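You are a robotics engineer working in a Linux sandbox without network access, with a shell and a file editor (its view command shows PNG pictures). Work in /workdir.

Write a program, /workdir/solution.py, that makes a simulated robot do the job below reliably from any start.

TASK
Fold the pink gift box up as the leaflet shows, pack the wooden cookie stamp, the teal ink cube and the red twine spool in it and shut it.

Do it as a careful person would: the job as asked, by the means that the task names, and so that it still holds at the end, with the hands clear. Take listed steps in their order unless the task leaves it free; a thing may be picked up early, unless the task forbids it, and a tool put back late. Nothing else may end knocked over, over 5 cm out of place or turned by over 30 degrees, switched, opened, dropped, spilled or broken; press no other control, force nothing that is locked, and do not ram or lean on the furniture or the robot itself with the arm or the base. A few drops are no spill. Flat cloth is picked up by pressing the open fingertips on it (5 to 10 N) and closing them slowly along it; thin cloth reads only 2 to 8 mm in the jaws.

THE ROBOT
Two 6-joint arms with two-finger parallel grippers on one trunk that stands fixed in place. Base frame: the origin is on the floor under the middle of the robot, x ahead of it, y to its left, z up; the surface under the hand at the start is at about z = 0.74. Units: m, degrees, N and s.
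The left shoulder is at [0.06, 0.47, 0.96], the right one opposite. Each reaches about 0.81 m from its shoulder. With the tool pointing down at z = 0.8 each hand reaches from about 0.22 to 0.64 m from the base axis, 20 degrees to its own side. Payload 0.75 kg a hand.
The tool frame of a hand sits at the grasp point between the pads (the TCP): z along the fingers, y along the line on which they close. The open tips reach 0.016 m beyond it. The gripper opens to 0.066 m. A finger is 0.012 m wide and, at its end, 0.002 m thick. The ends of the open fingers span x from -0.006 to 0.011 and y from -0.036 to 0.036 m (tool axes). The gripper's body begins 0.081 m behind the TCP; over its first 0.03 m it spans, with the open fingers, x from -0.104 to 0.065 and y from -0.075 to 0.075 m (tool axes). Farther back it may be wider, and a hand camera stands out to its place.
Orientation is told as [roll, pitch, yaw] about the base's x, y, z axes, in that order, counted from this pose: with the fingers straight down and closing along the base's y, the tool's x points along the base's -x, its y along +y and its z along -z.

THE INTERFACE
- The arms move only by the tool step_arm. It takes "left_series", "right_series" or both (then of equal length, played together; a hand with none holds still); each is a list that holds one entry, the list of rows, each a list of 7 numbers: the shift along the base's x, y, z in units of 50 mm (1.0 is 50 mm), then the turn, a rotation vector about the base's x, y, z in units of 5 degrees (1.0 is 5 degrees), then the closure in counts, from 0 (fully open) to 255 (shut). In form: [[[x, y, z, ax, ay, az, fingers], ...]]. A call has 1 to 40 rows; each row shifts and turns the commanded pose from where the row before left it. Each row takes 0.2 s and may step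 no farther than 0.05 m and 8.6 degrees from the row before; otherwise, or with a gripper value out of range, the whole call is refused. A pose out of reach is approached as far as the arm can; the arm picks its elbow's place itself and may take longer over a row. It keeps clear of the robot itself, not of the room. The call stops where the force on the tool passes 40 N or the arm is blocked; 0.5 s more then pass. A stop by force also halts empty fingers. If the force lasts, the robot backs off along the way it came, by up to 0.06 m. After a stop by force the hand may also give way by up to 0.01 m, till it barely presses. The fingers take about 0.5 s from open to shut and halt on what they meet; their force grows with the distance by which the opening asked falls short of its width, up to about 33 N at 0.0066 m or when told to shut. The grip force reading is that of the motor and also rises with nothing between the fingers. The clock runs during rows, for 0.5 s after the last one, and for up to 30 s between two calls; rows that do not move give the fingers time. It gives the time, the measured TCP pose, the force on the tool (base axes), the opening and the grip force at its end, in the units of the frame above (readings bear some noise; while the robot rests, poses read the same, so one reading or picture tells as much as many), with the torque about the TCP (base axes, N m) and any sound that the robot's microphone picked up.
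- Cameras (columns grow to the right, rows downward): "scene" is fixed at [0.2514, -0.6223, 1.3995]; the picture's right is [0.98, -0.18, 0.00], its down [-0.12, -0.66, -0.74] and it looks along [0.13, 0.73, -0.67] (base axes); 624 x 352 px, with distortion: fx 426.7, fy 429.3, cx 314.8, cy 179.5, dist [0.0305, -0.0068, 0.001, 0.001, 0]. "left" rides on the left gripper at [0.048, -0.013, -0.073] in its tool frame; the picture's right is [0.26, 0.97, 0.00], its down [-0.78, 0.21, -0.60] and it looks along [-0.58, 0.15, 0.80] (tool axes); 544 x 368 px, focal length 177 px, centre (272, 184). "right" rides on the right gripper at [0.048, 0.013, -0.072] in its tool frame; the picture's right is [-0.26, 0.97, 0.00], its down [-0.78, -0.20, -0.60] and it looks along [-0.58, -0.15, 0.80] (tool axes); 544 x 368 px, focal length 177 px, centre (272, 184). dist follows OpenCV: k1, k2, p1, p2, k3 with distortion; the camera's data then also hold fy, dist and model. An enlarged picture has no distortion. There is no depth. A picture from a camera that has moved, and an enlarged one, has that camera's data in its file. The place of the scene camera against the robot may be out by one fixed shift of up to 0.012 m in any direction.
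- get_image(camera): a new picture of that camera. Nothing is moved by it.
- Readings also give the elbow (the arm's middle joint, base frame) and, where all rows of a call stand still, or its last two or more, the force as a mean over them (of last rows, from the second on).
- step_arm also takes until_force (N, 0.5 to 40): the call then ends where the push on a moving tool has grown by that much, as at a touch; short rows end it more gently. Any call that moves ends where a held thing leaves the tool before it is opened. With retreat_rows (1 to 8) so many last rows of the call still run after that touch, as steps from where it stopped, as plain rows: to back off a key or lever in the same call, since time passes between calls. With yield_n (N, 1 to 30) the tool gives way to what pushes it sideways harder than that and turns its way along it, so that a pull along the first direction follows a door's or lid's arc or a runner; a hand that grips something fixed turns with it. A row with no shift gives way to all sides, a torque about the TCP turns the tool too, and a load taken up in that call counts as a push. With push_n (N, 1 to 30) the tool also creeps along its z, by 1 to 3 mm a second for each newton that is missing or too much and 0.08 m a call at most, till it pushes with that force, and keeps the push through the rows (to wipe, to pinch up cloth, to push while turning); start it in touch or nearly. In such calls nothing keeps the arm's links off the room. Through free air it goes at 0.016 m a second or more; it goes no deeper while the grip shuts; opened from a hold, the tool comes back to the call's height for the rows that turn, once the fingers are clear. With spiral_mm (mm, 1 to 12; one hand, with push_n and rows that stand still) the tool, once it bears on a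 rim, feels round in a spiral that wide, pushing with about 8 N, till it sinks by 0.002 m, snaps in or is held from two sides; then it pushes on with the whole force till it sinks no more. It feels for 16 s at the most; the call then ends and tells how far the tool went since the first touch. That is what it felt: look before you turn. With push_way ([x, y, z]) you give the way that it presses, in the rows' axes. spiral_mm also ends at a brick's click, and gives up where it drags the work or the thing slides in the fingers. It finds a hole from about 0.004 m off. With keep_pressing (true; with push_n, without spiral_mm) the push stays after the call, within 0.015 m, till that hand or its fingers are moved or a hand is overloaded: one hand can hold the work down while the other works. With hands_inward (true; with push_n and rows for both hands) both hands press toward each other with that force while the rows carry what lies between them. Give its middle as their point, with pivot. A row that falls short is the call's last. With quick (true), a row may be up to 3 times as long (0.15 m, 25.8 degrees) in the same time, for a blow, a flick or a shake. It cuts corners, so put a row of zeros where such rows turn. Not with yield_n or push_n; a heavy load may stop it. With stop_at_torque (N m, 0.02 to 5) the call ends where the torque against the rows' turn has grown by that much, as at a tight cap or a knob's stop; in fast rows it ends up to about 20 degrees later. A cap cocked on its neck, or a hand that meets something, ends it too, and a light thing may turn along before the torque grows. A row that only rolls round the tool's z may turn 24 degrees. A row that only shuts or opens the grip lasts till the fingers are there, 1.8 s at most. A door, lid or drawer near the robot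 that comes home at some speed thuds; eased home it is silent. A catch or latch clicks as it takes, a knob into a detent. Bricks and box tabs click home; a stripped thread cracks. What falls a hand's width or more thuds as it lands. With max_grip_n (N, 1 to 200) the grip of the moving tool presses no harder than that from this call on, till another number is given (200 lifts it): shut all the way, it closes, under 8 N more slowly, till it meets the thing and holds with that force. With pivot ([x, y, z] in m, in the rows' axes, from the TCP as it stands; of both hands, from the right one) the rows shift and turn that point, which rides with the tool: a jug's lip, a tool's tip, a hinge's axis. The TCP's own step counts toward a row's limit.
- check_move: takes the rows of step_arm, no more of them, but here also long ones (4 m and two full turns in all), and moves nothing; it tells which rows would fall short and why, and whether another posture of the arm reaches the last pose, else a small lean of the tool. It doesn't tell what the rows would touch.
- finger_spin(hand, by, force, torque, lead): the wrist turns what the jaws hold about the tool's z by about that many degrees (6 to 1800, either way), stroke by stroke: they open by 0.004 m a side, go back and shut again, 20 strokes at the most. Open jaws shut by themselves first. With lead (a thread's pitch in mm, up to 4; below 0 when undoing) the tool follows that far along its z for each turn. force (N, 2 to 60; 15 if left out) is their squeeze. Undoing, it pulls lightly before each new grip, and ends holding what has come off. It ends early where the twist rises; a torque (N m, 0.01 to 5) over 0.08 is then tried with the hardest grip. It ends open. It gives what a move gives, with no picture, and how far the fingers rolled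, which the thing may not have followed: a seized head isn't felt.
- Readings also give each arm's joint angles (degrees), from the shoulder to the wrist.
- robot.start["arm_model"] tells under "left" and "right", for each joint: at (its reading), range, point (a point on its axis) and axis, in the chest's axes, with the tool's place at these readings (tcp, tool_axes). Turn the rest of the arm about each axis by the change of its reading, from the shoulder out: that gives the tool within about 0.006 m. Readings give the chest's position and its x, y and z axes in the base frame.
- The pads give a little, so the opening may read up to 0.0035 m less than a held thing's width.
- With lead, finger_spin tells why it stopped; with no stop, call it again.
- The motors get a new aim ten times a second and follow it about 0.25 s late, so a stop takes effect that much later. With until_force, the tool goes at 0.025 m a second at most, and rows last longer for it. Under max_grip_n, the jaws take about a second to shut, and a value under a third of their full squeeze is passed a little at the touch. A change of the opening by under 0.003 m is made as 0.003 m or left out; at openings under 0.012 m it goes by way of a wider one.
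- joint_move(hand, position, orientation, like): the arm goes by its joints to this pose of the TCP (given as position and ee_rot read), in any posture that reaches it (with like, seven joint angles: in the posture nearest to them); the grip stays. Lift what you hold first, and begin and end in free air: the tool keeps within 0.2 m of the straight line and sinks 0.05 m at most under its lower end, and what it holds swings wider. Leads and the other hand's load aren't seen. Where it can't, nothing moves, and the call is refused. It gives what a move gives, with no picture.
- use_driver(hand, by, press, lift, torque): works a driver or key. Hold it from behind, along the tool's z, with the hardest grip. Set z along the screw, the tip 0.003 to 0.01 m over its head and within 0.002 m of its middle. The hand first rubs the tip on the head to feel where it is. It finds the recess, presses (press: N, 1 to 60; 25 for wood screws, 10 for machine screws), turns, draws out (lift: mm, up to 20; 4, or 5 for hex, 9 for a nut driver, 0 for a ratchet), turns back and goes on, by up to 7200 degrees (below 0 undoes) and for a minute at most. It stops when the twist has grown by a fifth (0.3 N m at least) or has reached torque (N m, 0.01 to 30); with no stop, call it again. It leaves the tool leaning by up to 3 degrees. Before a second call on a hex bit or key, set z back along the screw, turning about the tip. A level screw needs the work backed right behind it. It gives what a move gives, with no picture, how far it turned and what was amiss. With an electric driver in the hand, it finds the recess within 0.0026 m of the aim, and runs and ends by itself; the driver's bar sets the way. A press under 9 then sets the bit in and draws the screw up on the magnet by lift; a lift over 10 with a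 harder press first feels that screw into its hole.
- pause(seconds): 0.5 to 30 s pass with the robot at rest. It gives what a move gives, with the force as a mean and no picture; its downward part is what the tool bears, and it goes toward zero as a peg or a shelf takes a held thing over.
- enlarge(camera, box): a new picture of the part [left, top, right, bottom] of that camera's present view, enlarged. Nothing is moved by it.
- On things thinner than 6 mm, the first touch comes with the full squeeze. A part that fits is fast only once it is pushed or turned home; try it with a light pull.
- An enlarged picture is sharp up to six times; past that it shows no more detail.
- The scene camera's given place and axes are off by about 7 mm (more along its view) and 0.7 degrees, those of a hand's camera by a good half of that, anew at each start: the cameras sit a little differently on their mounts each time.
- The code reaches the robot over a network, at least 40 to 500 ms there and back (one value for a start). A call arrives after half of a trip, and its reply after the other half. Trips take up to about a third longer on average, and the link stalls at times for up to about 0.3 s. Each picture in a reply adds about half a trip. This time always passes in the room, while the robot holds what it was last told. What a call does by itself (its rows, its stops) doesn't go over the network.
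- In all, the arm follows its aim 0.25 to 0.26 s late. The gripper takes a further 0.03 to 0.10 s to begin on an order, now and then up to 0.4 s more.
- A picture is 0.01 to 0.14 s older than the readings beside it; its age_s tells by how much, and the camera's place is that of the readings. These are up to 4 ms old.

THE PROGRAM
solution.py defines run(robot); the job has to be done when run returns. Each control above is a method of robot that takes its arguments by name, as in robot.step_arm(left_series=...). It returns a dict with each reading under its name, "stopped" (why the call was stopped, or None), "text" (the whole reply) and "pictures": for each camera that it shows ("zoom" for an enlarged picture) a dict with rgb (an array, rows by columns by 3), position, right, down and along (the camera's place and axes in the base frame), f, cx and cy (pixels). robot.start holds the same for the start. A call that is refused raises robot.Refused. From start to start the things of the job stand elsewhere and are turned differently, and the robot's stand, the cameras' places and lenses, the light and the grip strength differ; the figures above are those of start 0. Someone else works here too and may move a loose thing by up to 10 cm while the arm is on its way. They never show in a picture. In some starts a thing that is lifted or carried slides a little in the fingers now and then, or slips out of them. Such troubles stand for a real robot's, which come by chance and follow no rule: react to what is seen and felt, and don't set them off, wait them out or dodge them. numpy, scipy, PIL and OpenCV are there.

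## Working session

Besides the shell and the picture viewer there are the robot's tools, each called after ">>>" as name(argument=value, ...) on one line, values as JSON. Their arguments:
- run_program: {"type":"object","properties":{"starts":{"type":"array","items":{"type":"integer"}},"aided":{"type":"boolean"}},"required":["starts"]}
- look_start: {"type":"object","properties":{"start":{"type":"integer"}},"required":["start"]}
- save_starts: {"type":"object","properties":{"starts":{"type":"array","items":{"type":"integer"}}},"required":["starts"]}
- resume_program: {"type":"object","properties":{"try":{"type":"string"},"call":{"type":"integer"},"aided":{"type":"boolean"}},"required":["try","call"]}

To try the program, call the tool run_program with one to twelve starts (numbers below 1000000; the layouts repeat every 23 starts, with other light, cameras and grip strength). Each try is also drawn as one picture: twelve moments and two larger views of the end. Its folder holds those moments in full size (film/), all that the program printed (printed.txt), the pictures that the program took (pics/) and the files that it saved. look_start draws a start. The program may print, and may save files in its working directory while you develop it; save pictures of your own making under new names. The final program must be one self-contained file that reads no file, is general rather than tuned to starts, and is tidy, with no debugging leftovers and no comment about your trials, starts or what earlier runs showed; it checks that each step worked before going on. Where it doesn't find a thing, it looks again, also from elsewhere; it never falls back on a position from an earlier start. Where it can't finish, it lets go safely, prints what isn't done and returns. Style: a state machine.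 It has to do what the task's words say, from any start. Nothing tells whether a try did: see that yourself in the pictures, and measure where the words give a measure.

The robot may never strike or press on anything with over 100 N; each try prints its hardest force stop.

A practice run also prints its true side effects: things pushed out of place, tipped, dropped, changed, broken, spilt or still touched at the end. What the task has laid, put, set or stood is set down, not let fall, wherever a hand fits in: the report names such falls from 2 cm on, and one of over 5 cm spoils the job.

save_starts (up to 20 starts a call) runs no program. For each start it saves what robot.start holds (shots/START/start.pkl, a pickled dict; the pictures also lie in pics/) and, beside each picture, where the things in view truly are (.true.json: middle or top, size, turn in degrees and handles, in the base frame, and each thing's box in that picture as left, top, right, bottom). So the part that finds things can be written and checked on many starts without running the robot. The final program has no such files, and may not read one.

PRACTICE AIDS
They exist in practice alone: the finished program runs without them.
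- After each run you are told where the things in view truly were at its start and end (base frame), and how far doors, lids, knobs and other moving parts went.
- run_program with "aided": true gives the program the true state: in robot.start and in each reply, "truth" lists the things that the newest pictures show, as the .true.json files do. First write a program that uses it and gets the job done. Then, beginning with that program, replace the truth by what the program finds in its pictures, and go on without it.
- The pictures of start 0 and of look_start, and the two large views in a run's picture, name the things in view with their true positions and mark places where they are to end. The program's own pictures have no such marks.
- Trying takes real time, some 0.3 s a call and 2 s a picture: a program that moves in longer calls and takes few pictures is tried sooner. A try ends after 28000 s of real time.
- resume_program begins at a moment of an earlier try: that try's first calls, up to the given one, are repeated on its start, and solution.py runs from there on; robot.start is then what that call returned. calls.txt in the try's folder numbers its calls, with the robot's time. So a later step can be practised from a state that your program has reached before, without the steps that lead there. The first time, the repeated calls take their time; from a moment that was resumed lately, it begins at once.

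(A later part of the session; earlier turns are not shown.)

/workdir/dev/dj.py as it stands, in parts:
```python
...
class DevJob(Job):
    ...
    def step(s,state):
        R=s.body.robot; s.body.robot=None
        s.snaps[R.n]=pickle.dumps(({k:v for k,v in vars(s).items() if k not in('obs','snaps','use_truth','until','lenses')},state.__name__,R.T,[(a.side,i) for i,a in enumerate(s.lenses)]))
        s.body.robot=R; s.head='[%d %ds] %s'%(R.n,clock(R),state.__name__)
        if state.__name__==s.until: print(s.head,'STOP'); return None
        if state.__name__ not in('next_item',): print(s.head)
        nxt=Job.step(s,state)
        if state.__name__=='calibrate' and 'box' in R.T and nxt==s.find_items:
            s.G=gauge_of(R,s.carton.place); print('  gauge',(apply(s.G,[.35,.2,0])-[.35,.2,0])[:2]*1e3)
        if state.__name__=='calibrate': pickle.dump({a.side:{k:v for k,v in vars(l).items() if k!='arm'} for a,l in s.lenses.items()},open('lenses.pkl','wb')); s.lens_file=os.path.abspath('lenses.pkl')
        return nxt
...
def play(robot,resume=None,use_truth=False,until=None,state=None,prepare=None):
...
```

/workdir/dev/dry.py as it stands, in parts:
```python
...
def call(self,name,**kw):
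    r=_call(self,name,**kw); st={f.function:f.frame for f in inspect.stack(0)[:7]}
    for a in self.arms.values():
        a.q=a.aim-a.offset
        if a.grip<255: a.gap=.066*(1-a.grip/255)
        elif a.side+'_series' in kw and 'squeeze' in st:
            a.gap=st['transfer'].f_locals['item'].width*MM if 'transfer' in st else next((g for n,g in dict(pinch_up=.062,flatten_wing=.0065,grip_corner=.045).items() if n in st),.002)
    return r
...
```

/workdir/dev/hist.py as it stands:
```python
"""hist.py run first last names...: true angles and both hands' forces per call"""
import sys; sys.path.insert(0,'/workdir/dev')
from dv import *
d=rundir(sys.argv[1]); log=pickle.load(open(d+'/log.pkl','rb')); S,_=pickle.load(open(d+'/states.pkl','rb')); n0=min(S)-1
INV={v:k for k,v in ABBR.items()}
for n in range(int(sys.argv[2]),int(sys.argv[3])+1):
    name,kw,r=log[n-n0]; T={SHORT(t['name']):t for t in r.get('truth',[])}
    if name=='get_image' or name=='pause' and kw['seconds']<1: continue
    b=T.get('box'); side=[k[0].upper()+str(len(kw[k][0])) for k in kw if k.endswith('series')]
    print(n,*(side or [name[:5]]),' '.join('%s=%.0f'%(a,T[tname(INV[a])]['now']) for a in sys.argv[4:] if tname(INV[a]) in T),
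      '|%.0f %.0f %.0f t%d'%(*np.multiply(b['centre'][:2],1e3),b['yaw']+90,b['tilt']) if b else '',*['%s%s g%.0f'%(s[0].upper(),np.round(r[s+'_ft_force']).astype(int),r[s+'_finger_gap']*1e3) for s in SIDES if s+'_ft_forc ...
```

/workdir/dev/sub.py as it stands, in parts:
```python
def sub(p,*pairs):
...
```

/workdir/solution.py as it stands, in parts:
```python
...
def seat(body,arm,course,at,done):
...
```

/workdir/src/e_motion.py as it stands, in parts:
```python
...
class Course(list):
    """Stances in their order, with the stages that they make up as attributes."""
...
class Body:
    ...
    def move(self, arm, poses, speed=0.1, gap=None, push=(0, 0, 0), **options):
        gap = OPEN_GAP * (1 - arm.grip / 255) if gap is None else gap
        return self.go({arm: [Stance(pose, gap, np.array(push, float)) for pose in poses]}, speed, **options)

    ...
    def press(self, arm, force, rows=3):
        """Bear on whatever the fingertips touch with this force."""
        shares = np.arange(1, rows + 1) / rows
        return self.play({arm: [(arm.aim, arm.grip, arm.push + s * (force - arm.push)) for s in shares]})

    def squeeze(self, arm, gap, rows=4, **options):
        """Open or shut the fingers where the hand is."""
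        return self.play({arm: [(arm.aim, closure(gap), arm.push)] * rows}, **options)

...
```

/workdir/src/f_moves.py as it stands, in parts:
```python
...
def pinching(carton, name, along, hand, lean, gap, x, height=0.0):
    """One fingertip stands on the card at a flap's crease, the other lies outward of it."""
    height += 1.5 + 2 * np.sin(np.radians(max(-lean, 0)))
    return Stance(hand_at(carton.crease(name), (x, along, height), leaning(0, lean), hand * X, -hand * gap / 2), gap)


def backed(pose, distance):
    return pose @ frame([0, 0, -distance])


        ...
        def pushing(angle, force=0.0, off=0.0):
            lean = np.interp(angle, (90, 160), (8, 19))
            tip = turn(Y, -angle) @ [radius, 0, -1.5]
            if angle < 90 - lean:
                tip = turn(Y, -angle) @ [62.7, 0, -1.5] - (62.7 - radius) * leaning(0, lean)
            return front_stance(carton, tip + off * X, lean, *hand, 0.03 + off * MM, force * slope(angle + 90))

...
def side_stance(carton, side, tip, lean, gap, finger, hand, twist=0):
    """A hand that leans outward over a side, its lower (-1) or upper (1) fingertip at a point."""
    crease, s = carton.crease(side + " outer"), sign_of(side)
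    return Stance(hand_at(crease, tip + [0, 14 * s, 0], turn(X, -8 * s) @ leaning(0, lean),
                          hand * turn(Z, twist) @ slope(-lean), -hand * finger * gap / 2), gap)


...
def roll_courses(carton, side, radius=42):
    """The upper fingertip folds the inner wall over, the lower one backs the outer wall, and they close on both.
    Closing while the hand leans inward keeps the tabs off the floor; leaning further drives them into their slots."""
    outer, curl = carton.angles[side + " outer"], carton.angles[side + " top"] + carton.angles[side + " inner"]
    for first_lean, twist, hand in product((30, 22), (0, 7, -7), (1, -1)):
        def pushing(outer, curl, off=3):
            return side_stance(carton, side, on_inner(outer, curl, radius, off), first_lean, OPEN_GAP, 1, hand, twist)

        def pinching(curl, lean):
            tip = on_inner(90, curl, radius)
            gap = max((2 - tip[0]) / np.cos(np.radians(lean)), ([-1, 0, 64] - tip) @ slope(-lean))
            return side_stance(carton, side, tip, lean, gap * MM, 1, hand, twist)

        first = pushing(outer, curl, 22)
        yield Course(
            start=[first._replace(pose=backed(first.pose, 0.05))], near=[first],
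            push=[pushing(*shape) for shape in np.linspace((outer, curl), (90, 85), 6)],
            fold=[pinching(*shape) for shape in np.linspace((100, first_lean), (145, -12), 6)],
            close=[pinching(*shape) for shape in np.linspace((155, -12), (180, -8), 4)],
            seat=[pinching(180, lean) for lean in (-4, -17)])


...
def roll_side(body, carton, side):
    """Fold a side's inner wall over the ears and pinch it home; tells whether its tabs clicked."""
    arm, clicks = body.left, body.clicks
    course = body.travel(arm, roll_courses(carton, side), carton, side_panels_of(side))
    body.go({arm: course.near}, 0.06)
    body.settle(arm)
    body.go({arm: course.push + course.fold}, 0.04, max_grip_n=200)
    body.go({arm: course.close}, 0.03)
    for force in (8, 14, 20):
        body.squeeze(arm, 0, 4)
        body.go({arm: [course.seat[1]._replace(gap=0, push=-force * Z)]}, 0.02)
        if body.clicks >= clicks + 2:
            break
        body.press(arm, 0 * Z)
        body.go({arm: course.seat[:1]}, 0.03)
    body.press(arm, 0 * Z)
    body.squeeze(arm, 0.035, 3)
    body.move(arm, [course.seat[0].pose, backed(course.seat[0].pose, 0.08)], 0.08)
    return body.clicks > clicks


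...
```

```bash
cd /workdir; cat dev/sub.py; python3 - <<'E'
import sys; sys.path.insert(0,'dev')
from sub import sub
sub('src/f_moves.py',
('''        first = pushing(outer, curl, 22)
        yield Course(''','''        def seating(lean):
            sine, cosine = np.sin(np.radians(-lean)), np.cos(np.radians(lean))
            gap = (9.5 + 41 * sine) / cosine
            return side_stance(carton, side, np.array([-8, 0, 63.1 - 41 * cosine - gap * sine]), lean, gap * MM, 1, hand, twist)

        first = pushing(outer, curl, 22)
        yield Course('''),
('seat=[pinching(180, lean) for lean in (-4, -17)])','seat=[seating(lean) for lean in (-2, -7, -12, -17)])'),
(('    for force in (8, 14, 20):','    return body.clicks > clicks'),'''    for force in (14, 18, 22, 22):
        body.go({arm: [course.seat[0]._replace(gap=0.016)]}, 0.03)
        body.squeeze(arm, 0, 5)
        body.press(arm, -force * Z)
        body.go({arm: [stance._replace(gap=0, push=-force * Z) for stance in course.seat[1:]]}, 0.02)
        body.call("pause", seconds=3)
        body.press(arm, -3 * Z)
        body.squeeze(arm, 0.03, 3)
        if body.clicks >= clicks + 2:
            break
    body.move(arm, [course.seat[0].pose, backed(course.seat[0].pose, 0.08)], 0.08)
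'''))
E
sed -n '/^def roll_side/,/^def rounding/p' src/f_moves.py; cat dev/dv.py | head -60
```

```text
def sub(p,*pairs):
    p='/workdir/src/'+p if '/' not in p else p; s=open(p).read()
    for a,b in pairs:
        if isinstance(a,tuple):
            i=s.index(a[0]); j=s.index(a[1],i) if a[1] else len(s); s=s[:i]+b+s[j:]
        else:
            assert s.count(a)==1,(p,a,s.count(a)); s=s.replace(a,b)
    open(p,'w').write(s)
def roll_side(body, carton, side):
    """Fold a side's inner wall over the ears and pinch it home; tells whether its tabs clicked."""
    arm, clicks = body.left, body.clicks
    course = body.travel(arm, roll_courses(carton, side), carton, side_panels_of(side))
    body.go({arm: course.near}, 0.06)
    body.settle(arm)
    body.go({arm: course.push + course.fold}, 0.04, max_grip_n=200)
    body.go({arm: course.close}, 0.03)
    for force in (14, 18, 22, 22):
        body.go({arm: [course.seat[0]._replace(gap=0.016)]}, 0.03)
        body.squeeze(arm, 0, 5)
        body.press(arm, -force * Z)
        body.go({arm: [stance._replace(gap=0, push=-force * Z) for stance in course.seat[1:]]}, 0.02)
        body.call("pause", seconds=3)
        body.press(arm, -3 * Z)
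        body.squeeze(arm, 0.03, 3)
        if body.clicks >= clicks + 2:
            break
    body.move(arm, [course.seat[0].pose, backed(course.seat[0].pose, 0.08)], 0.08)
    return body.clicks > clicks


def rounding(angle, radius, off=0.0):
"""Development harness: loads the source parts, logs calls."""
import glob, pickle, sys, os, time
for _f in sorted(glob.glob('/workdir/src/[a-x]_*.py')): exec(compile(open(_f).read(),_f,'exec'))
from lab import montage
np.set_printoptions(precision=2,suppress=True,linewidth=200)
SHORT=lambda n:n.replace('pink gift box ','').replace('pink gift box','box').replace('left ','L').replace('right ','R').replace(' wall','').replace(' ','_')
class Logged:
    def __init__(s,robot): s.r=robot; s.start=robot.start; s.Refused=robot.Refused; s.log=[('start',{},robot.start)]; s.T={}; s.n=0; s.note(robot.start)
    def note(s,r):
        s.seen={SHORT(t['name']):t for t in r.get('truth',[])}; s.T.update(s.seen)
    def __getattr__(s,name):
        def f(**kw):
            r=getattr(s.r,name)(**kw); s.log.append((name,kw,r)); s.n+=1; s.note(r)
            if r.get('stopped'): print('  [%d]'%s.n,r['stopped'].split(';')[0].replace('stopped in ','')[:90])
            if 'out of reach' in r.get('text',''): print('  [%d] REACH'%s.n,r['text'].split('out of reach')[1].split('(')[1].split('\n')[0][:80])
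            for k in r:
                if k=='heard' and type(s.r).__name__!='Fake': print('  [%d] SOUND'%s.n,k,r[k])
            return r
        return f
    def angles(s): return ' '.join('%s=%.1f'%(n,t['now']) for n,t in s.seen.items() if 'now' in t and abs(t['now'])>.25)+(' | box %s yaw %.0f tilt %s'%(s.seen['box']['centre'],s.seen['box']['yaw']+90,s.seen['box']['tilt']) if 'box' in s.seen else '')
    def save(s): pickle.dump(s.log,open('log.pkl','wb'))
def zoom_at(B,sc,P,size):
    v=View(sc); (u,w_),d=v.project(np.array(P,float)); w=size*v.focal[0]/d/2; h=w*352/624
    u=np.clip(u,w,624-w); w_=np.clip(w_,h,352-h)
    return B.call('enlarge',camera='scene',box=[float(x) for x in(u-w,w_-h,u+w,w_+h)])['pictures']['zoom']
def pics(run,sel=None):
    log=pickle.load(open(run+'/log.pkl','rb'))
    return [p['rgb'] for l in log[1:] for k,p in l[2].get('pictures',{}).items() if sel is None or k in sel]
def lastrun(): return sorted(glob.glob('/workdir/runs/*'))[-1]
os.makedirs('/workdir/ckpt',exist_ok=True)
def checkpoint(name,R,B,**extra):
    pickle.dump((B.arms,extra,R.n,R.T),open('/workdir/ckpt/%s.pkl'%name,'wb')); print('CKPT',name,os.path.basename(os.getcwd()),R.n)
def tray_block(t): return (lying(*t['centre'][:2],np.radians(t['yaw'])),np.array([.05,.125,.024]))
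def restore(name,robot):
    R=Logged(robot); arms,extra,R.n,T=pickle.load(open('/workdir/ckpt/%s.pkl'%name,'rb')); R.T={**T,**R.T}
    B=Body.__new__(Body); B.clicks=0; B.robot=R; B.arms=arms; B.left,B.right=arms['left'],arms['right']
    for a in arms.values():
        a.chain.upright=a.chain.links(np.zeros(6))
        if not hasattr(a,'astray'): a.astray=True
        if not hasattr(a,'strain'): a.strain=np.zeros(6); a.push=np.zeros(3)
    B.blocks=[tray_block(R.T['narrow_kit_tray'])] if 'narrow_kit_tray' in R.T else []
    return R,B,extra
def hand(box,p,az,tilt,roll=0):
    """tip at p (mm, box frame, z from table); body leans toward azimuth az by tilt; roll 0: closing line in the lean plane."""
    return box@frame(np.array(p,float)*MM,turn(Z,az)@turn(Y,tilt)@turn(Z,roll-90)@DOWN)
def finger(T,gap,which=1):
    """pose such that the finger at tool y=which*gap/2 has its inner tip edge at T."""
    return T@frame([0,-which*gap/2,0])
def rel(box,arm): return apply(inverse(box),arm.pose[:3,3])*1e3
def cal_quick(R,B):
    b=R.T['box']; place=np.array([*b['centre'][:2],np.radians(b['yaw']+90)]); box=lying(*place); views=[]
    B.move(B.left,[frame([.33,.35,.95],DOWN)],.2)
    for arm,sg in((B.right,-1),(B.left,1)):
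        E=[]
        for (x,y,z,yaw,tx,ty) in [(0,60,180,-45,0,0),(0,90,130,-90,10,0),(30,100,110,-20,-30,0),(60,120,150,-120,-20,10),(-10,60,100,30,-20,0),(50,150,90,-70,-45,0),(0,80,120,10,0,-25),(80,60,140,-60,-15,25)]:
            if sg<0: y+=20; tx-=12
            T=box@frame(np.array([x,sg*y,z])*MM,turn(X,sg*tx)@turn(Y,ty)@turn(Z,sg*yaw)@DOWN)
            try: B.move(arm,[T],.15)
            except Trouble as e: continue
            B.call('pause',seconds=.5); views.append(B.look(arm.side)); E.append((arm.pose-arm.target)[:3,3])
```

```bash
cd /workdir
cat > solution.py <<'E'
import sys,os; sys.path.insert(0,'/workdir/dev')
from dj import *
def run(robot):
    s=int(os.getcwd().split('start')[-1])
    play(robot,resume=('69.%d'%s,{2:269,17:301,0:307,4:299,18:263}[s]),until=('square_walls','fold_back_ear'))
E
sed -i 's/if state.__name__==s.until:/if state.__name__ in(s.until if isinstance(s.until,tuple) else (s.until,)):/' dev/dj.py
```

```text
(no output)
```

>>> resume_program(try="069_start17", call=301, aided=true)

```text
start 17: the program ran to its end; ended at 689 s after 45 calls; force stops 1, the hardest at 40 N; side effects: none; picture: runs/073_start17/film.png
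truly, at the start (base frame, m): pink gift box middle [0.363, 0.222, 0.741], turned -112.0 degrees; wooden cookie stamp middle [0.566, -0.043, 0.753], turned -151.0 degrees; pink gift box inside top [0.366, 0.221, 0.743], turned -112.0 degrees; teal ink cube middle [0.602, -0.109, 0.753], turned -151.0 degrees; red twine spool middle [0.638, -0.175, 0.753], turned -151.0 degrees; pink gift box left outer wall middle [0.409, 0.338, 0.741], turned to -0.0 degrees (shut 90.0, open 0.0); pink gift box back wall middle [0.447, 0.189, 0.741], turned to -0.0 degrees (shut 90.0, open 0.0); pink gift box left back ear middle [0.488, 0.297, 0.741], turned to 0.0 degrees (shut 90.0, open 0.0); pink gift box front wall middle [0.279, 0.256, 0.741], turned to 0.0 degrees (shut 90.0, open 0.0); pink gift box left wall top middle [0.422, 0.371, 0.741], turned to 0.0 degrees (shut 90.0, open 0.0); pink gift box left front ear middle [0.323, 0.363, 0.741], turned to -0.0 degrees (shut 90.0, open 0.0); pink gift box left inner wall middle [0.434, 0.403, 0.741], turned to 0.0 degrees (shut 90.0, open 0.0); pink gift box right outer wall middle [0.316, 0.106, 0.741], turned to -0.0 degrees (shut 90.0, open 0.0); pink gift box lid middle [0.529, 0.156, 0.741], turned to -0.0 degrees (shut 90.0, open 0.0); pink gift box left lid wing middle [0.569, 0.254, 0.741], turned to 0.0 degrees (shut 90.0, open 0.0); pink gift box right back ear middle [0.403, 0.081, 0.741], turned to 0.0 degrees (shut 90.0, open 0.0)
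truly, at the end (base frame, m): pink gift box middle [0.346, 0.261, 0.741], turned -153.0 degrees; wooden cookie stamp middle [0.566, -0.043, 0.753], turned -151.0 degrees; pink gift box inside top [0.347, 0.258, 0.743], turned -153.0 degrees; teal ink cube middle [0.602, -0.109, 0.753], turned -151.0 degrees; red twine spool middle [0.638, -0.175, 0.753], turned -151.0 degrees; pink gift box tuck flap middle [0.369, 0.216, 0.947], turned to 0.1 degrees (shut 90.0, open 0.0); pink gift box lid middle [0.372, 0.211, 0.862], turned to 5.2 degrees (shut 90.0, open 0.0); pink gift box right lid wing middle [0.278, 0.163, 0.862], turned to -0.1 degrees (shut 90.0, open 0.0); pink gift box left lid wing middle [0.466, 0.259, 0.863], turned to -2.8 degrees (shut 90.0, open 0.0); pink gift box front wall middle [0.318, 0.315, 0.773], turned to 88.0 degrees (shut 90.0, open 0.0); pink gift box right front ear middle [0.212, 0.273, 0.771], turned to -26.4 degrees (shut 90.0, open 0.0); pink gift box left wall top middle [0.426, 0.303, 0.805], turned to 78.5 degrees (shut 90.0, open 0.0); pink gift box back wall middle [0.373, 0.208, 0.773], turned to 88.6 degrees (shut 90.0, open 0.0); pink gift box right back ear middle [0.27, 0.155, 0.772], turned to -0.1 degrees (shut 90.0, open 0.0); pink gift box left inner wall middle [0.422, 0.301, 0.775], turned to 100.7 degrees (shut 90.0, open 0.0); pink gift box left outer wall middle [0.429, 0.305, 0.773], turned to 89.7 degrees (shut 90.0, open 0.0)
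truly, parts that move: pink gift box left outer wall turns from 90 (shut) to 0 (open) degrees: -0 at the start, -3.8 to 92.6 on the way, 89.7 at the end; pink gift box back wall turns from 90 (shut) to 0 (open) degrees: -0 at the start, -0.1 to 92.3 on the way, 88.6 at the end; pink gift box left back ear turns from 90 (shut) to 0 (open) degrees: 0 at the start, 0 to 155.9 on the way, 89.5 at the end; pink gift box front wall turns from 90 (shut) to 0 (open) degrees: 0 at the start, 0 to 154.4 on the way, 88 at the end; pink gift box left wall top turns from 90 (shut) to 0 (open) degrees: 0 at the start, -0.4 to 79.8 on the way, 78.5 at the end; pink gift box left front ear turns from 90 (shut) to 0 (open) degrees: -0 at the start, -51.6 to 138 on the way, 89.5 at the end; pink gift box left inner wall turns from 90 (shut) to 0 (open) degrees: 0 at the start, 0 to 112.3 on the way, 100.7 at the end; pink gift box right outer wall turns from 90 (shut) to 0 (open) degrees: -0 at the start, -14.1 to 2.4 on the way, 0.3 at the end
[301 602s] roll_side
  [308] row 5 (left hand): the held thing left the tool
  [328] SOUND heard click, click
     B=89 lid=2 Lfe=90 Lo=89 Lt=78 Li=95 |348 259 -63 tilt1 ~ 0.90 err -1.0 3.8 -0.0 Lt78:+6
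     lid=5 Li=101 |347 261 -62  ~ 0.85 err -2.1 2.8 0.1 Lt78:+6 Li101:-6
[346 688s] fold_back_ear STOP
[346 688s] end, real 179s
```

```bash
cd /workdir; python3 dev/hist.py 73.17 306 334 Lo Lt Li F B; tail -n 40 runs/073_start17/printed.txt | head -0; grep -n "40" runs/073_start17/calls.txt | head -0
```

```text
306 L2 Lo=48 Lt=22 Li=1 B=92 |349 254 -63 t0 L[11 -1 -2] g66 R[ 1 -1 11] g2
307 L31 Lo=89 Lt=74 Li=76 F=87 B=91 |348 255 -62 t0 L[ 6 -1 -1] g35 R[ 0 -1 11] g2
308 L5 Lo=90 Lt=70 Li=110 F=86 B=91 |349 255 -63 t0 L[0 0 4] g11 R[1 6 2] g2
309 R2 Lo=90 Lt=70 Li=110 F=86 B=91 |349 255 -63 t0 L[0 0 4] g11 R[ -2 -11  16] g2
310 L1 Lo=90 Lt=72 Li=108 F=86 B=91 |350 255 -63 t0 L[-1 -3 17] g12 R[ 1 -2 15] g2
311 L1 Lo=90 Lt=68 Li=107 F=86 B=91 |350 255 -63 t0 L[-6  0  2] g16 R[ 0 -2 14] g2
312 L5 Lo=90 Lt=68 Li=112 F=86 B=91 |350 255 -63 t0 L[-5  1  3] g9 R[ 0 -1 14] g2
313 L3 Lo=90 Lt=68 Li=112 F=86 B=91 |350 255 -63 t0 L[ 0 -3 12] g9 R[ 2  0 15] g2
314 L3 Lo=90 Lt=75 Li=105 F=86 B=91 |349 255 -63 t0 L[ 7 -5  6] g18 R[ 1  0 13] g2
315 pause Lo=90 Lt=75 Li=105 F=86 B=91 |349 256 -63 t0 L[ 6 -4  6] g18 R[ 2 -1 14] g2
316 L3 Lo=90 Lt=74 Li=106 F=86 B=91 |350 255 -64 t1 L[-2  1  0] g18 R[ 0 -2 14] g2
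317 L3 Lo=90 Lt=73 Li=106 F=86 B=91 |349 256 -63 t0 L[-1  0 -2] g30 R[ 1  0 15] g2
318 L3 Lo=90 Lt=68 Li=106 F=86 B=91 |349 256 -63 t0 L[-8  2  2] g16 R[ 2 -1 13] g2
319 L5 Lo=90 Lt=68 Li=112 F=86 B=90 |349 257 -63 t0 L[-5  0  2] g10 R[ 1  0 14] g2
320 L3 Lo=90 Lt=68 Li=112 F=86 B=90 |349 257 -63 t0 L[ 0 -2 12] g9 R[ 2  0 16] g2
321 L3 Lo=90 Lt=78 Li=103 F=86 B=90 |348 257 -63 t0 L[ 6 -3 10] g18 R[ 1  0 14] g2
322 pause Lo=90 Lt=78 Li=102 F=86 B=90 |348 257 -63 t0 L[ 5 -3  8] g18 R[ 1  0 14] g2
323 L3 Lo=90 Lt=76 Li=104 F=86 B=90 |350 257 -64 t1 L[-1 -2  1] g18 R[ 0 -1 13] g2
324 L3 Lo=90 Lt=75 Li=104 F=86 B=90 |348 258 -63 t0 L[-1  1 -2] g30 R[ 0  0 14] g2
325 L3 Lo=90 Lt=72 Li=107 F=86 B=89 |348 258 -63 t0 L[-7  2  2] g14 R[ 1 -1 14] g2
326 L5 Lo=90 Lt=72 Li=108 F=86 B=89 |349 258 -63 t0 L[-3  0  2] g9 R[ 0 -1 15] g2
327 L3 Lo=90 Lt=72 Li=108 F=86 B=89 |349 259 -63 t0 L[ 7 -3 13] g9 R[ 4  1 16] g2
328 L3 Lo=90 Lt=80 Li=101 F=86 B=89 |348 259 -63 t0 L[ 6 -4 10] g18 R[ 0  0 13] g2
329 pause Lo=90 Lt=80 Li=101 F=87 B=89 |348 259 -63 t0 L[ 5 -4 10] g18 R[ 1  0 15] g2
330 L3 Lo=90 Lt=80 Li=101 F=87 B=89 |349 259 -64 t1 L[-3  0  1] g18 R[ 0 -1 14] g2
331 L3 Lo=90 Lt=78 Li=101 F=88 B=89 |348 259 -63 t1 L[ 0  0 -3] g30 R[ 1  0 13] g2
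332 L8 Lo=90 Lt=78 Li=101 B=89 |347 259 -63 t1 L[ 0 -1 -5] g30 R[ 0  0 14] g2
333 L7 Lt=78 F=88 B=89 |347 259 -63 t1 L[ 4 -4  0] g66 R[ 0  1 14] g2
334 joint Lt=78 F=88 B=89 |347 259 -63 t1 L[ 5 -4  2] g66 R[ 1  0 14] g2
```

>>> resume_program(try="069_start0", call=307, aided=true)

```text
start 0: the program ran to its end; ended at 782 s after 33 calls; force stops 0; side effects: none; picture: runs/074_start0/film.png
truly, at the start (base frame, m): pink gift box middle [0.318, 0.237, 0.741], turned -115.0 degrees; wooden cookie stamp middle [0.461, -0.267, 0.753], turned 33.0 degrees; pink gift box inside top [0.322, 0.235, 0.743], turned -115.0 degrees; teal ink cube middle [0.42, -0.204, 0.753], turned 33.0 degrees; red twine spool middle [0.378, -0.142, 0.753], turned 33.0 degrees; narrow kit tray middle [0.42, -0.204, 0.745], turned 33.0 degrees; pink gift box right outer wall middle [0.265, 0.124, 0.741], turned to -0.0 degrees (shut 90.0, open 0.0); pink gift box right back ear middle [0.349, 0.094, 0.741], turned to 0.0 degrees (shut 90.0, open 0.0); pink gift box right wall top middle [0.25, 0.092, 0.741], turned to 0.0 degrees (shut 90.0, open 0.0); pink gift box back wall middle [0.4, 0.198, 0.741], turned to -0.0 degrees (shut 90.0, open 0.0); pink gift box right inner wall middle [0.235, 0.061, 0.741], turned to 0.0 degrees (shut 90.0, open 0.0); pink gift box right front ear middle [0.188, 0.17, 0.741], turned to -0.0 degrees (shut 90.0, open 0.0); pink gift box front wall middle [0.237, 0.275, 0.741], turned to 0.0 degrees (shut 90.0, open 0.0); pink gift box right lid wing middle [0.436, 0.065, 0.741], turned to 0.0 degrees (shut 90.0, open 0.0); pink gift box lid middle [0.48, 0.16, 0.741], turned to -0.0 degrees (shut 90.0, open 0.0); pink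 gift box left back ear middle [0.448, 0.304, 0.741], turned to 0.0 degrees (shut 90.0, open 0.0)
truly, at the end (base frame, m): pink gift box middle [0.345, 0.263, 0.741], turned -152.0 degrees; wooden cookie stamp middle [0.461, -0.267, 0.753], turned 33.0 degrees; pink gift box inside top [0.347, 0.259, 0.743], turned -152.0 degrees; teal ink cube middle [0.42, -0.204, 0.753], turned 33.0 degrees; red twine spool middle [0.378, -0.142, 0.753], turned 33.0 degrees; pink gift box tuck flap middle [0.372, 0.211, 0.947], turned to 0.4 degrees (shut 90.0, open 0.0); pink gift box lid middle [0.372, 0.211, 0.862], turned to -0.9 degrees (shut 90.0, open 0.0); pink gift box left lid wing middle [0.466, 0.258, 0.863], turned to -3.5 degrees (shut 90.0, open 0.0); pink gift box left wall top middle [0.425, 0.305, 0.805], turned to 78.6 degrees (shut 90.0, open 0.0); pink gift box right lid wing middle [0.279, 0.162, 0.863], turned to -0.4 degrees (shut 90.0, open 0.0); pink gift box left inner wall middle [0.421, 0.303, 0.775], turned to 100.6 degrees (shut 90.0, open 0.0); pink gift box left outer wall middle [0.428, 0.306, 0.773], turned to 89.7 degrees (shut 90.0, open 0.0); pink gift box front wall middle [0.318, 0.314, 0.773], turned to 91.1 degrees (shut 90.0, open 0.0); pink gift box back wall middle [0.372, 0.211, 0.773], turned to 90.6 degrees (shut 90.0, open 0.0); pink gift box right front ear middle [0.212, 0.273, 0.772], turned to -28.0 degrees (shut 90.0, open 0.0); pink gift box right back ear middle [0.269, 0.157, 0.772], turned to 0.2 degrees (shut 90.0, open 0.0)
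truly, parts that move: pink gift box right outer wall turns from 90 (shut) to 0 (open) degrees: -0 at the start, -3.9 to 2.6 on the way, 0.5 at the end; pink gift box right back ear turns from 90 (shut) to 0 (open) degrees: 0 at the start, 0 to 0.2 on the way, 0.2 at the end; pink gift box right wall top turns from 90 (shut) to 0 (open) degrees: 0 at the start, -0.2 to 8.8 on the way, 0.8 at the end; pink gift box back wall turns from 90 (shut) to 0 (open) degrees: -0 at the start, -0 to 92.3 on the way, 90.6 at the end; pink gift box right inner wall turns from 90 (shut) to 0 (open) degrees: 0 at the start, 0 to 2 on the way, 0.7 at the end; pink gift box right front ear turns from 90 (shut) to 0 (open) degrees: -0 at the start, -52.7 to 0.5 on the way, -28 at the end; pink gift box front wall turns from 90 (shut) to 0 (open) degrees: 0 at the start, 0 to 154.7 on the way, 91.1 at the end; pink gift box right lid wing turns from 90 (shut) to 0 (open) degrees: 0 at the start, -2.2 to 1 on the way, -0.4 at the end
[307 711s] roll_side
  [314] row 5 (left hand): the held thing left the tool
  [315] row 1 (left hand): the held thing left the tool
  [322] SOUND heard click, click
     Lfe=90 Lo=90 Lt=79 Li=95 |349 258 -62 tilt1 ~ 0.98 err -0.1 1.0 0.0 Lt79:+6
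     Li=101 |348 264 -62  ~ 0.97 err 0.4 0.7 0.1 Lt79:+6 Li101:-6
[340 781s] fold_back_ear STOP
[340 781s] end, real 149s
```

```bash
cd /workdir; python3 dev/hist.py 74.0 312 327 Lo Lt Li F B; grep -h "truly, parts" -r runs/067_start12/*.txt | head -c 600; ls runs/067_start12 | head -20
```

```text
312 L2 Lo=48 Lt=25 Li=1 B=92 |351 255 -63 t1 L[-11   3   1] g66 R[ 1 -4 12] g2
313 L31 Lo=89 Lt=75 Li=72 F=91 B=91 |351 255 -63 t0 L[ 7 -2  0] g37 R[ 0 -3 12] g2
314 L5 Lo=90 Lt=67 Li=113 F=91 B=91 |352 255 -64 t0 L[ 1 -1  3] g10 R[0 3 1] g2
315 R2 Lo=90 Lt=67 Li=113 F=91 B=91 |352 255 -64 t0 L[0 0 2] g10 R[0 2 1] g2
316 L2 Lo=90 Lt=67 Li=113 F=91 B=91 |352 255 -64 t1 L[ 2 -1  2] g10 R[-1  2  0] g2
317 R1 Lo=90 Lt=67 Li=113 F=91 B=91 |352 255 -64 t1 L[ 3 -1  2] g10 R[ 3 12  8] g2
318 L1 Lo=90 Lt=69 Li=111 F=91 B=91 |352 255 -64 t0 L[ 3 -6 13] g11 R[ 3 12 10] g2
319 L1 Lo=90 Lt=66 Li=109 F=91 B=91 |350 256 -63 t1 L[-7  1  2] g16 R[4 8 8] g2
320 L5 Lo=90 Lt=67 Li=113 F=91 B=91 |349 256 -63 t1 L[-5  1  2] g10 R[2 8 9] g2
321 L3 Lo=90 Lt=67 Li=113 F=91 B=91 |349 256 -63 t0 L[ 6 -4 10] g10 R[ 3  8 10] g2
322 L3 Lo=90 Lt=80 Li=100 F=91 B=91 |348 257 -62 t1 L[ 7 -4  7] g18 R[2 4 8] g2
323 pause Lo=90 Lt=80 Li=100 F=91 B=91 |348 257 -63 t1 L[ 4 -4  5] g18 R[2 3 9] g2
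324 L3 Lo=90 Lt=80 Li=100 F=91 B=91 |349 256 -63 t1 L[-4  0  1] g18 R[-1 -2 10] g2
325 L3 Lo=90 Lt=79 Li=101 F=91 B=91 |348 257 -63 t1 L[-2  2 -1] g30 R[ 1  0 10] g2
326 L8 Lo=90 Lt=79 Li=101 B=91 |347 257 -62 t1 L[ 0 -1 -4] g30 R[ 1  0 10] g2
327 L6 Lt=79 F=91 B=91 |347 257 -62 t1 L[ 0  1 -4] g66 R[ 2  0 10] g2
calls.txt
film
film.png
lenses.pkl
log.pkl
obs.pkl
pics
printed.txt
snaps.pkl
solution.py
states.pkl
```

```bash
cd /workdir; head -c 3500 runs/069_start8/printed.txt; echo; for s in 0 2 4 17 18; do echo == $s; grep -A1 -E "crease_wing|raise_back|lay_out" runs/069_start$s/printed.txt | grep -v "^--" | cut -c1-150; done
```

```text
[0 0s] find_box
[6 3s] calibrate
  calib 14 misfit 0.24 [[-1.1, -0.3, 0.1, 2.3, -1.6, -2.1], [0.4, -0.1, -0.1, -0.5, -2.2, 1.8]]
  gauge [8.43 0.37]
[56 106s] find_items
     cube 1.18 [ 365. -305.] err 0 0 yaw 1 tilt0
     spool 1.04 [ 428. -344.] err 1 1 yaw -26 tilt0
     stamp 1.25 [ 301. -261.] err -0 2 yaw 1 tilt0
[60 118s] lay_out
     B=-0 |318 153 15  ~ 1.00 err -0.7 -0.4 0.3  chk 0.98/262
[73 141s] lay_out
[73 141s] crease_wing
     Lw=0 |315 154 15  ~ 0.97 err -0.5 -1.6 0.1  chk 0.88/242
[91 179s] lay_out
[91 179s] crease_wing
  [105] row 4 (left hand): the held thing left the tool
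     Lw=10 |311 145 9  ~ 0.98 err -0.3 -1.7 0.2  chk 0.88/240
[114 220s] raise_back
     B=64 lid=10 Lw=-3 |286 226 -2  ~ 0.98 err -1.1 -1.1 0.0  chk 0.88/214
[141 283s] crease_front
     B=64 |351 251 -63  ~ 0.98 err -0.4 -0.2 0.1  chk 0.95/124
     F=12 B=63 |352 249 -63  ~ 0.95 err -2.0 -0.2 0.4  chk 1.00/72
[176 350s] crease_front
     F=26 B=61 |353 245 -63  ~ 0.95 err -1.9 -0.5 0.4  chk 1.00/75
[195 384s] erect_front
  cost 1.9 right ['lid'] post 0.01 (d0.50 pitch39 slack21) stand/cam@0:-4
     B=48 lid=23 |322 262 -60 tilt2 ~ 0.73 err 8.5 -4.8 -3.9 lid23:-9 chk 0.99/271
  [217] row 8 (left hand): the force on the tool passed its limit at 40 N (the readings are from a
erect_front: a hand was stopped on its way
     F=19 B=40 lid=30 Ro=3 |324 268 -63 tilt3 ~ 0.66 0.75 err 2.1 0.8 -0.6 B40:+7 lid30:-10 Ro3:-3
[229 441s] erect_front
  [235] row 10 (left hand): the force on the tool passed its limit at 40 N (the readings are from 
erect_front: a hand was stopped on its way
     B=38 |321 269 -64 tilt4 ~ 0.70 err 6.1 3.8 -0.5 lid32:-6 Ro4:-4
[244 465s] erect_front
  [252] row 11 (left hand): the force on the tool passed its limit at 40 N (the readings are from 
erect_front: a hand was stopped on its way
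     F=16 B=38 lid=34 |317 269 -63 tilt3 ~ 0.75 err 0.6 6.1 -3.3 lid34:-6 Ro3:-3
[261 491s] erect_front
  [268] row 11 (left hand): the force on the tool passed its limit at 40 N (the readings are from 
erect_front: a hand was stopped on its way
     B=38 |314 269 -62 tilt3 ~ 0.94 err -4.5 5.5 0.1 B38:-10 lid34:-5
[277 515s] erect_front
  [285] row 12 (left hand): the force on the tool passed its limit at 40 N (the readings are from 
erect_front: a hand was stopped on its way
     B=39 |314 268 -62 tilt2 ~ 0.98 err -2.6 3.4 0.2 B39:-12
[294 539s] erect_front
Not done: the step erect_front and those after it.
[304 558s] end, real 722s

== 0
[59 133s] lay_out
     B=-0 |276 315 -16  ~ 0.96 err -0.2 -0.9 0.3  chk 0.89/115
[71 156s] lay_out
[71 156s] crease_wing
  [84] row 4 (left hand): the held thing left the tool
[93 205s] lay_out
[93 205s] crease_wing
  [107] row 5 (left hand): the held thing left the tool
[116 255s] raise_back
     B=74 Lw=-4 |289 244 -2  ~ 0.92 err -0.1 -0.6 -0.2  chk 0.86/226
== 2
[58 115s] lay_out
[58 115s] crease_wing
  [70] row 5 (left hand): the held thing left the tool
[79 154s] raise_back
     B=75 Lw=-3 |292 239 -2  ~ 0.97 err 0.6 1.1 0.1  chk 0.88/267
== 4
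[60 124s] lay_out
     B=-0 |290 223 2  ~ 1.00 err -0.6 0.3 0.0  chk 0.97/268
[73 149s] lay_out
[73 149s] crease_wing
     Lw=9 |284 220 -2  ~ 1.00 err -0.0 0.4 -0.0 Lw9:-3 chk 1.00/87
[92 185s] lay_out
[92 185s] crease_wing
     Lw=25 |284 219 -2  ~ 1.00 err -0.2 0.6 0.0  chk 1.00/90
[111 220s] raise_back
     B=73 Lw=-3 |291 240 -0  ~ 0.95 err 0.0 0.1 -0.0  chk 0.88/200
== 17
[58 116s] lay_out
     B=0 |289 298 -9  ~ 0.90 err -0.3 2.0 -0.1  chk 0.90/123
[73 143s] lay_out
[73 143s] crease_wing
     Lw=19 |288 295 -10  ~ 1.00 err 0.9 0.7 0.0 Lw19:-3 chk 1.00/68
[90 177s] raise_back
     B=73 lid=6 Lw=-3 |292 238 -2  ~ 0.96 err -0.1 1.4 -0.3  chk 0.84/192
== 18
[61 141s] lay_out
[61 141s] crease_wing
  [73] row 5 (left hand): the held thing left the tool
[82 185s] raise_back
     B=76 Lw=-2 |297 243 -4  ~ 0.98 err -1.1 0.3 0.0  chk 0.90/238
```

```bash
cd /workdir; python3 dev/hist.py 69.8 76 87 Lw lid B; echo; python3 dev/hist.py 69.8 98 135 Lw lid B; echo; python3 dev/hist.py 69.4 79 88 Lw lid B;  echo; python3 dev/hist.py 69.4 98 107 Lw lid B; echo; python3 dev/hist.py 69.0 80 88 Lw lid B
```

```text
77 L4 Lw=0 lid=0 B=-0 |310 153 15 t0 L[-6  3  2] g66 R[2 1 0] g66
78 L1 Lw=0 lid=0 B=-0 |310 153 15 t0 L[-6  3  2] g66 R[2 1 0] g66
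79 L2 Lw=0 lid=0 B=-0 |310 153 15 t0 L[ 7 -3 -5] g66 R[1 1 0] g66
80 L2 Lw=0 lid=0 B=-0 |310 153 15 t0 L[-1  0 -4] g66 R[ 2  1 -1] g66
81 L2 Lw=0 lid=0 B=-0 |310 153 15 t0 L[-6  4  3] g66 R[ 2  2 -1] g66
82 L3 Lw=0 lid=0 B=-0 |309 153 15 t0 L[ 6 -2 17] g66 R[1 0 1] g66
83 L6 Lw=0 lid=0 B=-0 |309 154 15 t0 L[ 6 -2 18] g65 R[2 1 0] g66
84 L13 Lw=0 lid=0 B=-0 |304 159 16 t0 L[-6  4  7] g19 R[1 2 0] g66
85 pause Lw=0 lid=0 B=-0 |304 160 17 t0 L[-4  2  2] g0 R[1 0 0] g66
86 L6 Lw=0 lid=0 B=-0 |303 160 17 t0 L[ 7 -6 -5] g0 R[2 1 0] g66
87 L3 Lw=0 lid=0 B=-0 |306 153 15 t0 L[ 3 -1  3] g65 R[ 1  0 -1] g66

98 L2 Lw=0 lid=0 B=-0 |307 153 15 t0 L[0 0 3] g66 R[0 1 0] g66
99 L2 Lw=0 lid=0 B=-0 |307 153 15 t0 L[-3  1  2] g66 R[1 1 0] g66
100 L2 Lw=0 lid=0 B=-0 |307 153 15 t0 L[-8  3  6] g66 R[0 0 0] g66
101 L3 Lw=0 lid=0 B=-0 |307 153 15 t0 L[ 3  0 22] g66 R[1 1 0] g66
102 L6 Lw=0 lid=0 B=-0 |307 153 15 t0 L[ 2 -1 19] g60 R[0 1 0] g66
103 L13 Lw=47 lid=0 B=-0 |307 153 15 t0 L[-8  7 23] g57 R[0 0 0] g66
104 pause Lw=47 lid=0 B=-0 |307 153 15 t0 L[-9  6 22] g57 R[0 1 0] g66
105 L6 Lw=22 lid=0 B=-0 |306 153 15 t0 L[ 5 -2 -1] g33 R[ 0  1 -1] g66
106 R2 Lw=22 lid=0 B=-0 |306 153 15 t0 L[ 0 -1  0] g16 R[-5 -3 -3] g66
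107 L3 Lw=18 lid=0 B=-0 |306 154 15 t0 L[ 8 -5 -3] g0 R[-5 -3 -3] g66
108 L3 Lw=0 lid=0 B=-0 |302 145 9 t0 L[3 0 0] g66 R[-5 -3 -2] g66
109 L4 Lw=10 lid=0 B=-0 |303 145 9 t0 L[ 8 -4 -3] g66 R[-3 -3 -2] g66
110 L15 Lw=10 lid=0 B=-0 |303 145 9 t0 L[ 8  0 -2] g66 R[-4 -2 -2] g66
111 joint Lw=10 lid=0 B=-0 |303 145 9 t0 L[ 5 -1  0] g66 R[-3 -3 -2] g66
112 L1 Lw=10 lid=0 B=-0 |303 145 9 t0 L[ 5 -1  1] g66 R[-3 -2  0] g66
115 L40 Lw=10 lid=0 B=-0 |303 145 9 t0 L[-6  0  3] g30 R[-2 -1  0] g66
116 L2 Lw=10 lid=0 B=-0 |303 145 9 t0 L[-6  2  4] g30 R[-3  0 -1] g66
119 L4 Lw=10 lid=0 B=-0 |303 145 9 t0 L[-6  1  4] g30 R[-2 -1  0] g66
120 L2 Lw=10 lid=0 B=-0 |303 145 9 t0 L[-6  2  4] g30 R[-2 -1  0] g66
121 L5 Lw=28 lid=-0 B=-0 |298 132 7 t0 L[-2  0 -4] g4 R[-1 -1 -1] g66
122 L5 Lw=29 lid=-0 B=-0 |298 132 7 t0 L[-1  1 -5] g3 R[-2 -1  0] g66
123 L8 Lw=31 lid=-0 B=0 |284 222 -4 t0 L[-6 -2  5] g3 R[-1  0 -1] g66
124 R15 Lw=31 lid=-0 B=-0 |284 223 -4 t0 L[-5 -2  4] g3 R[-4 -9  2] g66
125 joint Lw=31 lid=-0 B=-0 |284 223 -4 t0 L[-4 -1  3] g3 R[-4 -9  2] g66
126 R1 Lw=31 lid=-0 B=-0 |284 223 -4 t0 L[-4 -2  3] g3 R[-4 -9  2] g66
127 R2 Lw=31 lid=-0 B=-0 |284 223 -4 t0 L[-4  0  3] g3 R[0 0 4] g66
128 R2 Lw=31 lid=0 B=-0 |284 224 -4 t0 L[-4  1  4] g3 R[-2 -9 10] g66
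129 R3 Lw=31 lid=0 B=-0 |284 225 -4 t0 L[-4 -2  4] g3 R[ 1  5 21] g65
130 L30 Lw=16 |275 227 -1 t1 L[-5  1 21] g3 R[ 2  1 18] g65
131 pause Lw=16 |275 227 -1 t1 L[-2  0 19] g3 R[ 0  0 18] g65
132 L15 Lw=-15 lid=12 |278 227 -2 t0 L[-6  0  4] g2 R[ 1  0 19] g65
133 pause Lw=-16 lid=12 |278 227 -2 t0 L[-5  0  3] g2 R[ 1  1 19] g65
134 L3 Lw=-3 lid=11 |278 227 -2 t0 L[ 5  4 -6] g2 R[ 1  0 19] g65
135 L3 Lw=-3 lid=10 |278 227 -2 t0 L[ 4  2 -7] g40 R[ 0  1 20] g65

79 L2 Lw=0 lid=0 B=-0 |295 218 1 t0 L[1 0 1] g66 R[ 2  2 -1] g66
80 L2 Lw=0 lid=0 B=-0 |295 218 1 t0 L[ 3 -1  1] g66 R[1 1 0] g66
81 L2 Lw=0 lid=0 B=-0 |295 218 1 t0 L[-5  2  1] g66 R[ 2  1 -1] g66
82 L2 Lw=0 lid=0 B=-0 |295 218 1 t0 L[-7  2  3] g66 R[2 2 0] g66
83 L3 Lw=0 lid=0 B=-0 |295 218 1 t0 L[ 5  0 15] g66 R[ 1  0 -1] g66
84 L6 Lw=0 lid=0 B=-0 |294 218 1 t0 L[ 1 -1 14] g58 R[0 1 0] g66
85 L13 Lw=13 lid=0 B=-0 |294 218 1 t0 L[3 1 8] g35 R[ 0  1 -1] g66
86 pause Lw=13 lid=0 B=-0 |293 220 2 t0 L[-2  2  2] g0 R[ 2  0 -1] g66
87 L6 Lw=11 lid=0 B=-0 |293 220 2 t0 L[ 8 -4 -4] g0 R[1 1 0] g66
88 L3 Lw=0 lid=0 B=-0 |289 216 -3 t0 L[0 0 1] g65 R[ 1  1 -1] g66

98 L2 Lw=9 lid=0 B=-0 |289 216 -3 t0 L[-1  0  1] g66 R[1 0 0] g66
99 L2 Lw=9 lid=0 B=-0 |289 216 -3 t0 L[-3  1  1] g66 R[1 0 0] g66
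100 L2 Lw=9 lid=0 B=-0 |289 216 -3 t0 L[2 0 1] g66 R[0 0 0] g66
101 L2 Lw=9 lid=0 B=-0 |289 216 -3 t0 L[ 1 -1  2] g66 R[0 1 0] g66
102 L3 Lw=9 lid=0 B=-0 |289 216 -3 t0 L[ 0  0 18] g66 R[1 0 0] g66
103 L6 Lw=8 lid=0 B=-0 |289 216 -3 t0 L[ 3 -2 16] g57 R[0 0 0] g66
104 L13 Lw=50 lid=0 B=-0 |288 215 -3 t0 L[-6  6 18] g50 R[-1  0  0] g66
105 pause Lw=50 lid=0 B=-0 |288 215 -3 t0 L[-6  5 18] g50 R[0 1 0] g66
106 L6 Lw=30 lid=0 B=-0 |288 215 -3 t0 L[ 6 -3  4] g47 R[1 1 0] g66
107 L3 Lw=25 lid=0 B=-0 |288 214 -3 t0 L[ 6 -3  2] g65 R[ 1  1 -1] g66

80 L3 Lw=0 lid=0 B=-0 |274 314 -17 t0 L[ 2  0 20] g66 R[ 2  2 -1] g66
81 L6 Lw=0 lid=0 B=-0 |274 315 -17 t0 L[ 3 -2 19] g59 R[1 1 0] g66
82 L13 Lw=46 lid=0 B=-0 |273 314 -16 t0 L[-6  5 22] g56 R[0 2 1] g66
83 pause Lw=46 lid=0 B=-0 |273 314 -16 t0 L[-5  4 22] g56 R[1 0 0] g66
84 L6 Lw=23 lid=0 B=-0 |272 314 -16 t0 L[ 3 -2  0] g29 R[0 0 0] g66
85 R2 Lw=23 lid=0 B=-0 |272 314 -16 t0 L[ 0 -1  0] g6 R[-4 -5 -3] g66
86 L3 Lw=18 lid=0 B=-0 |273 314 -16 t0 L[ 7 -4 -4] g0 R[-5 -5 -3] g66
87 L3 Lw=0 lid=0 B=-0 |265 308 -21 t0 L[ 3 -1  0] g66 R[-4 -5 -2] g66
88 L4 Lw=9 lid=0 B=-0 |266 308 -21 t0 L[ 0  0 -5] g66 R[-4 -3 -2] g66
```

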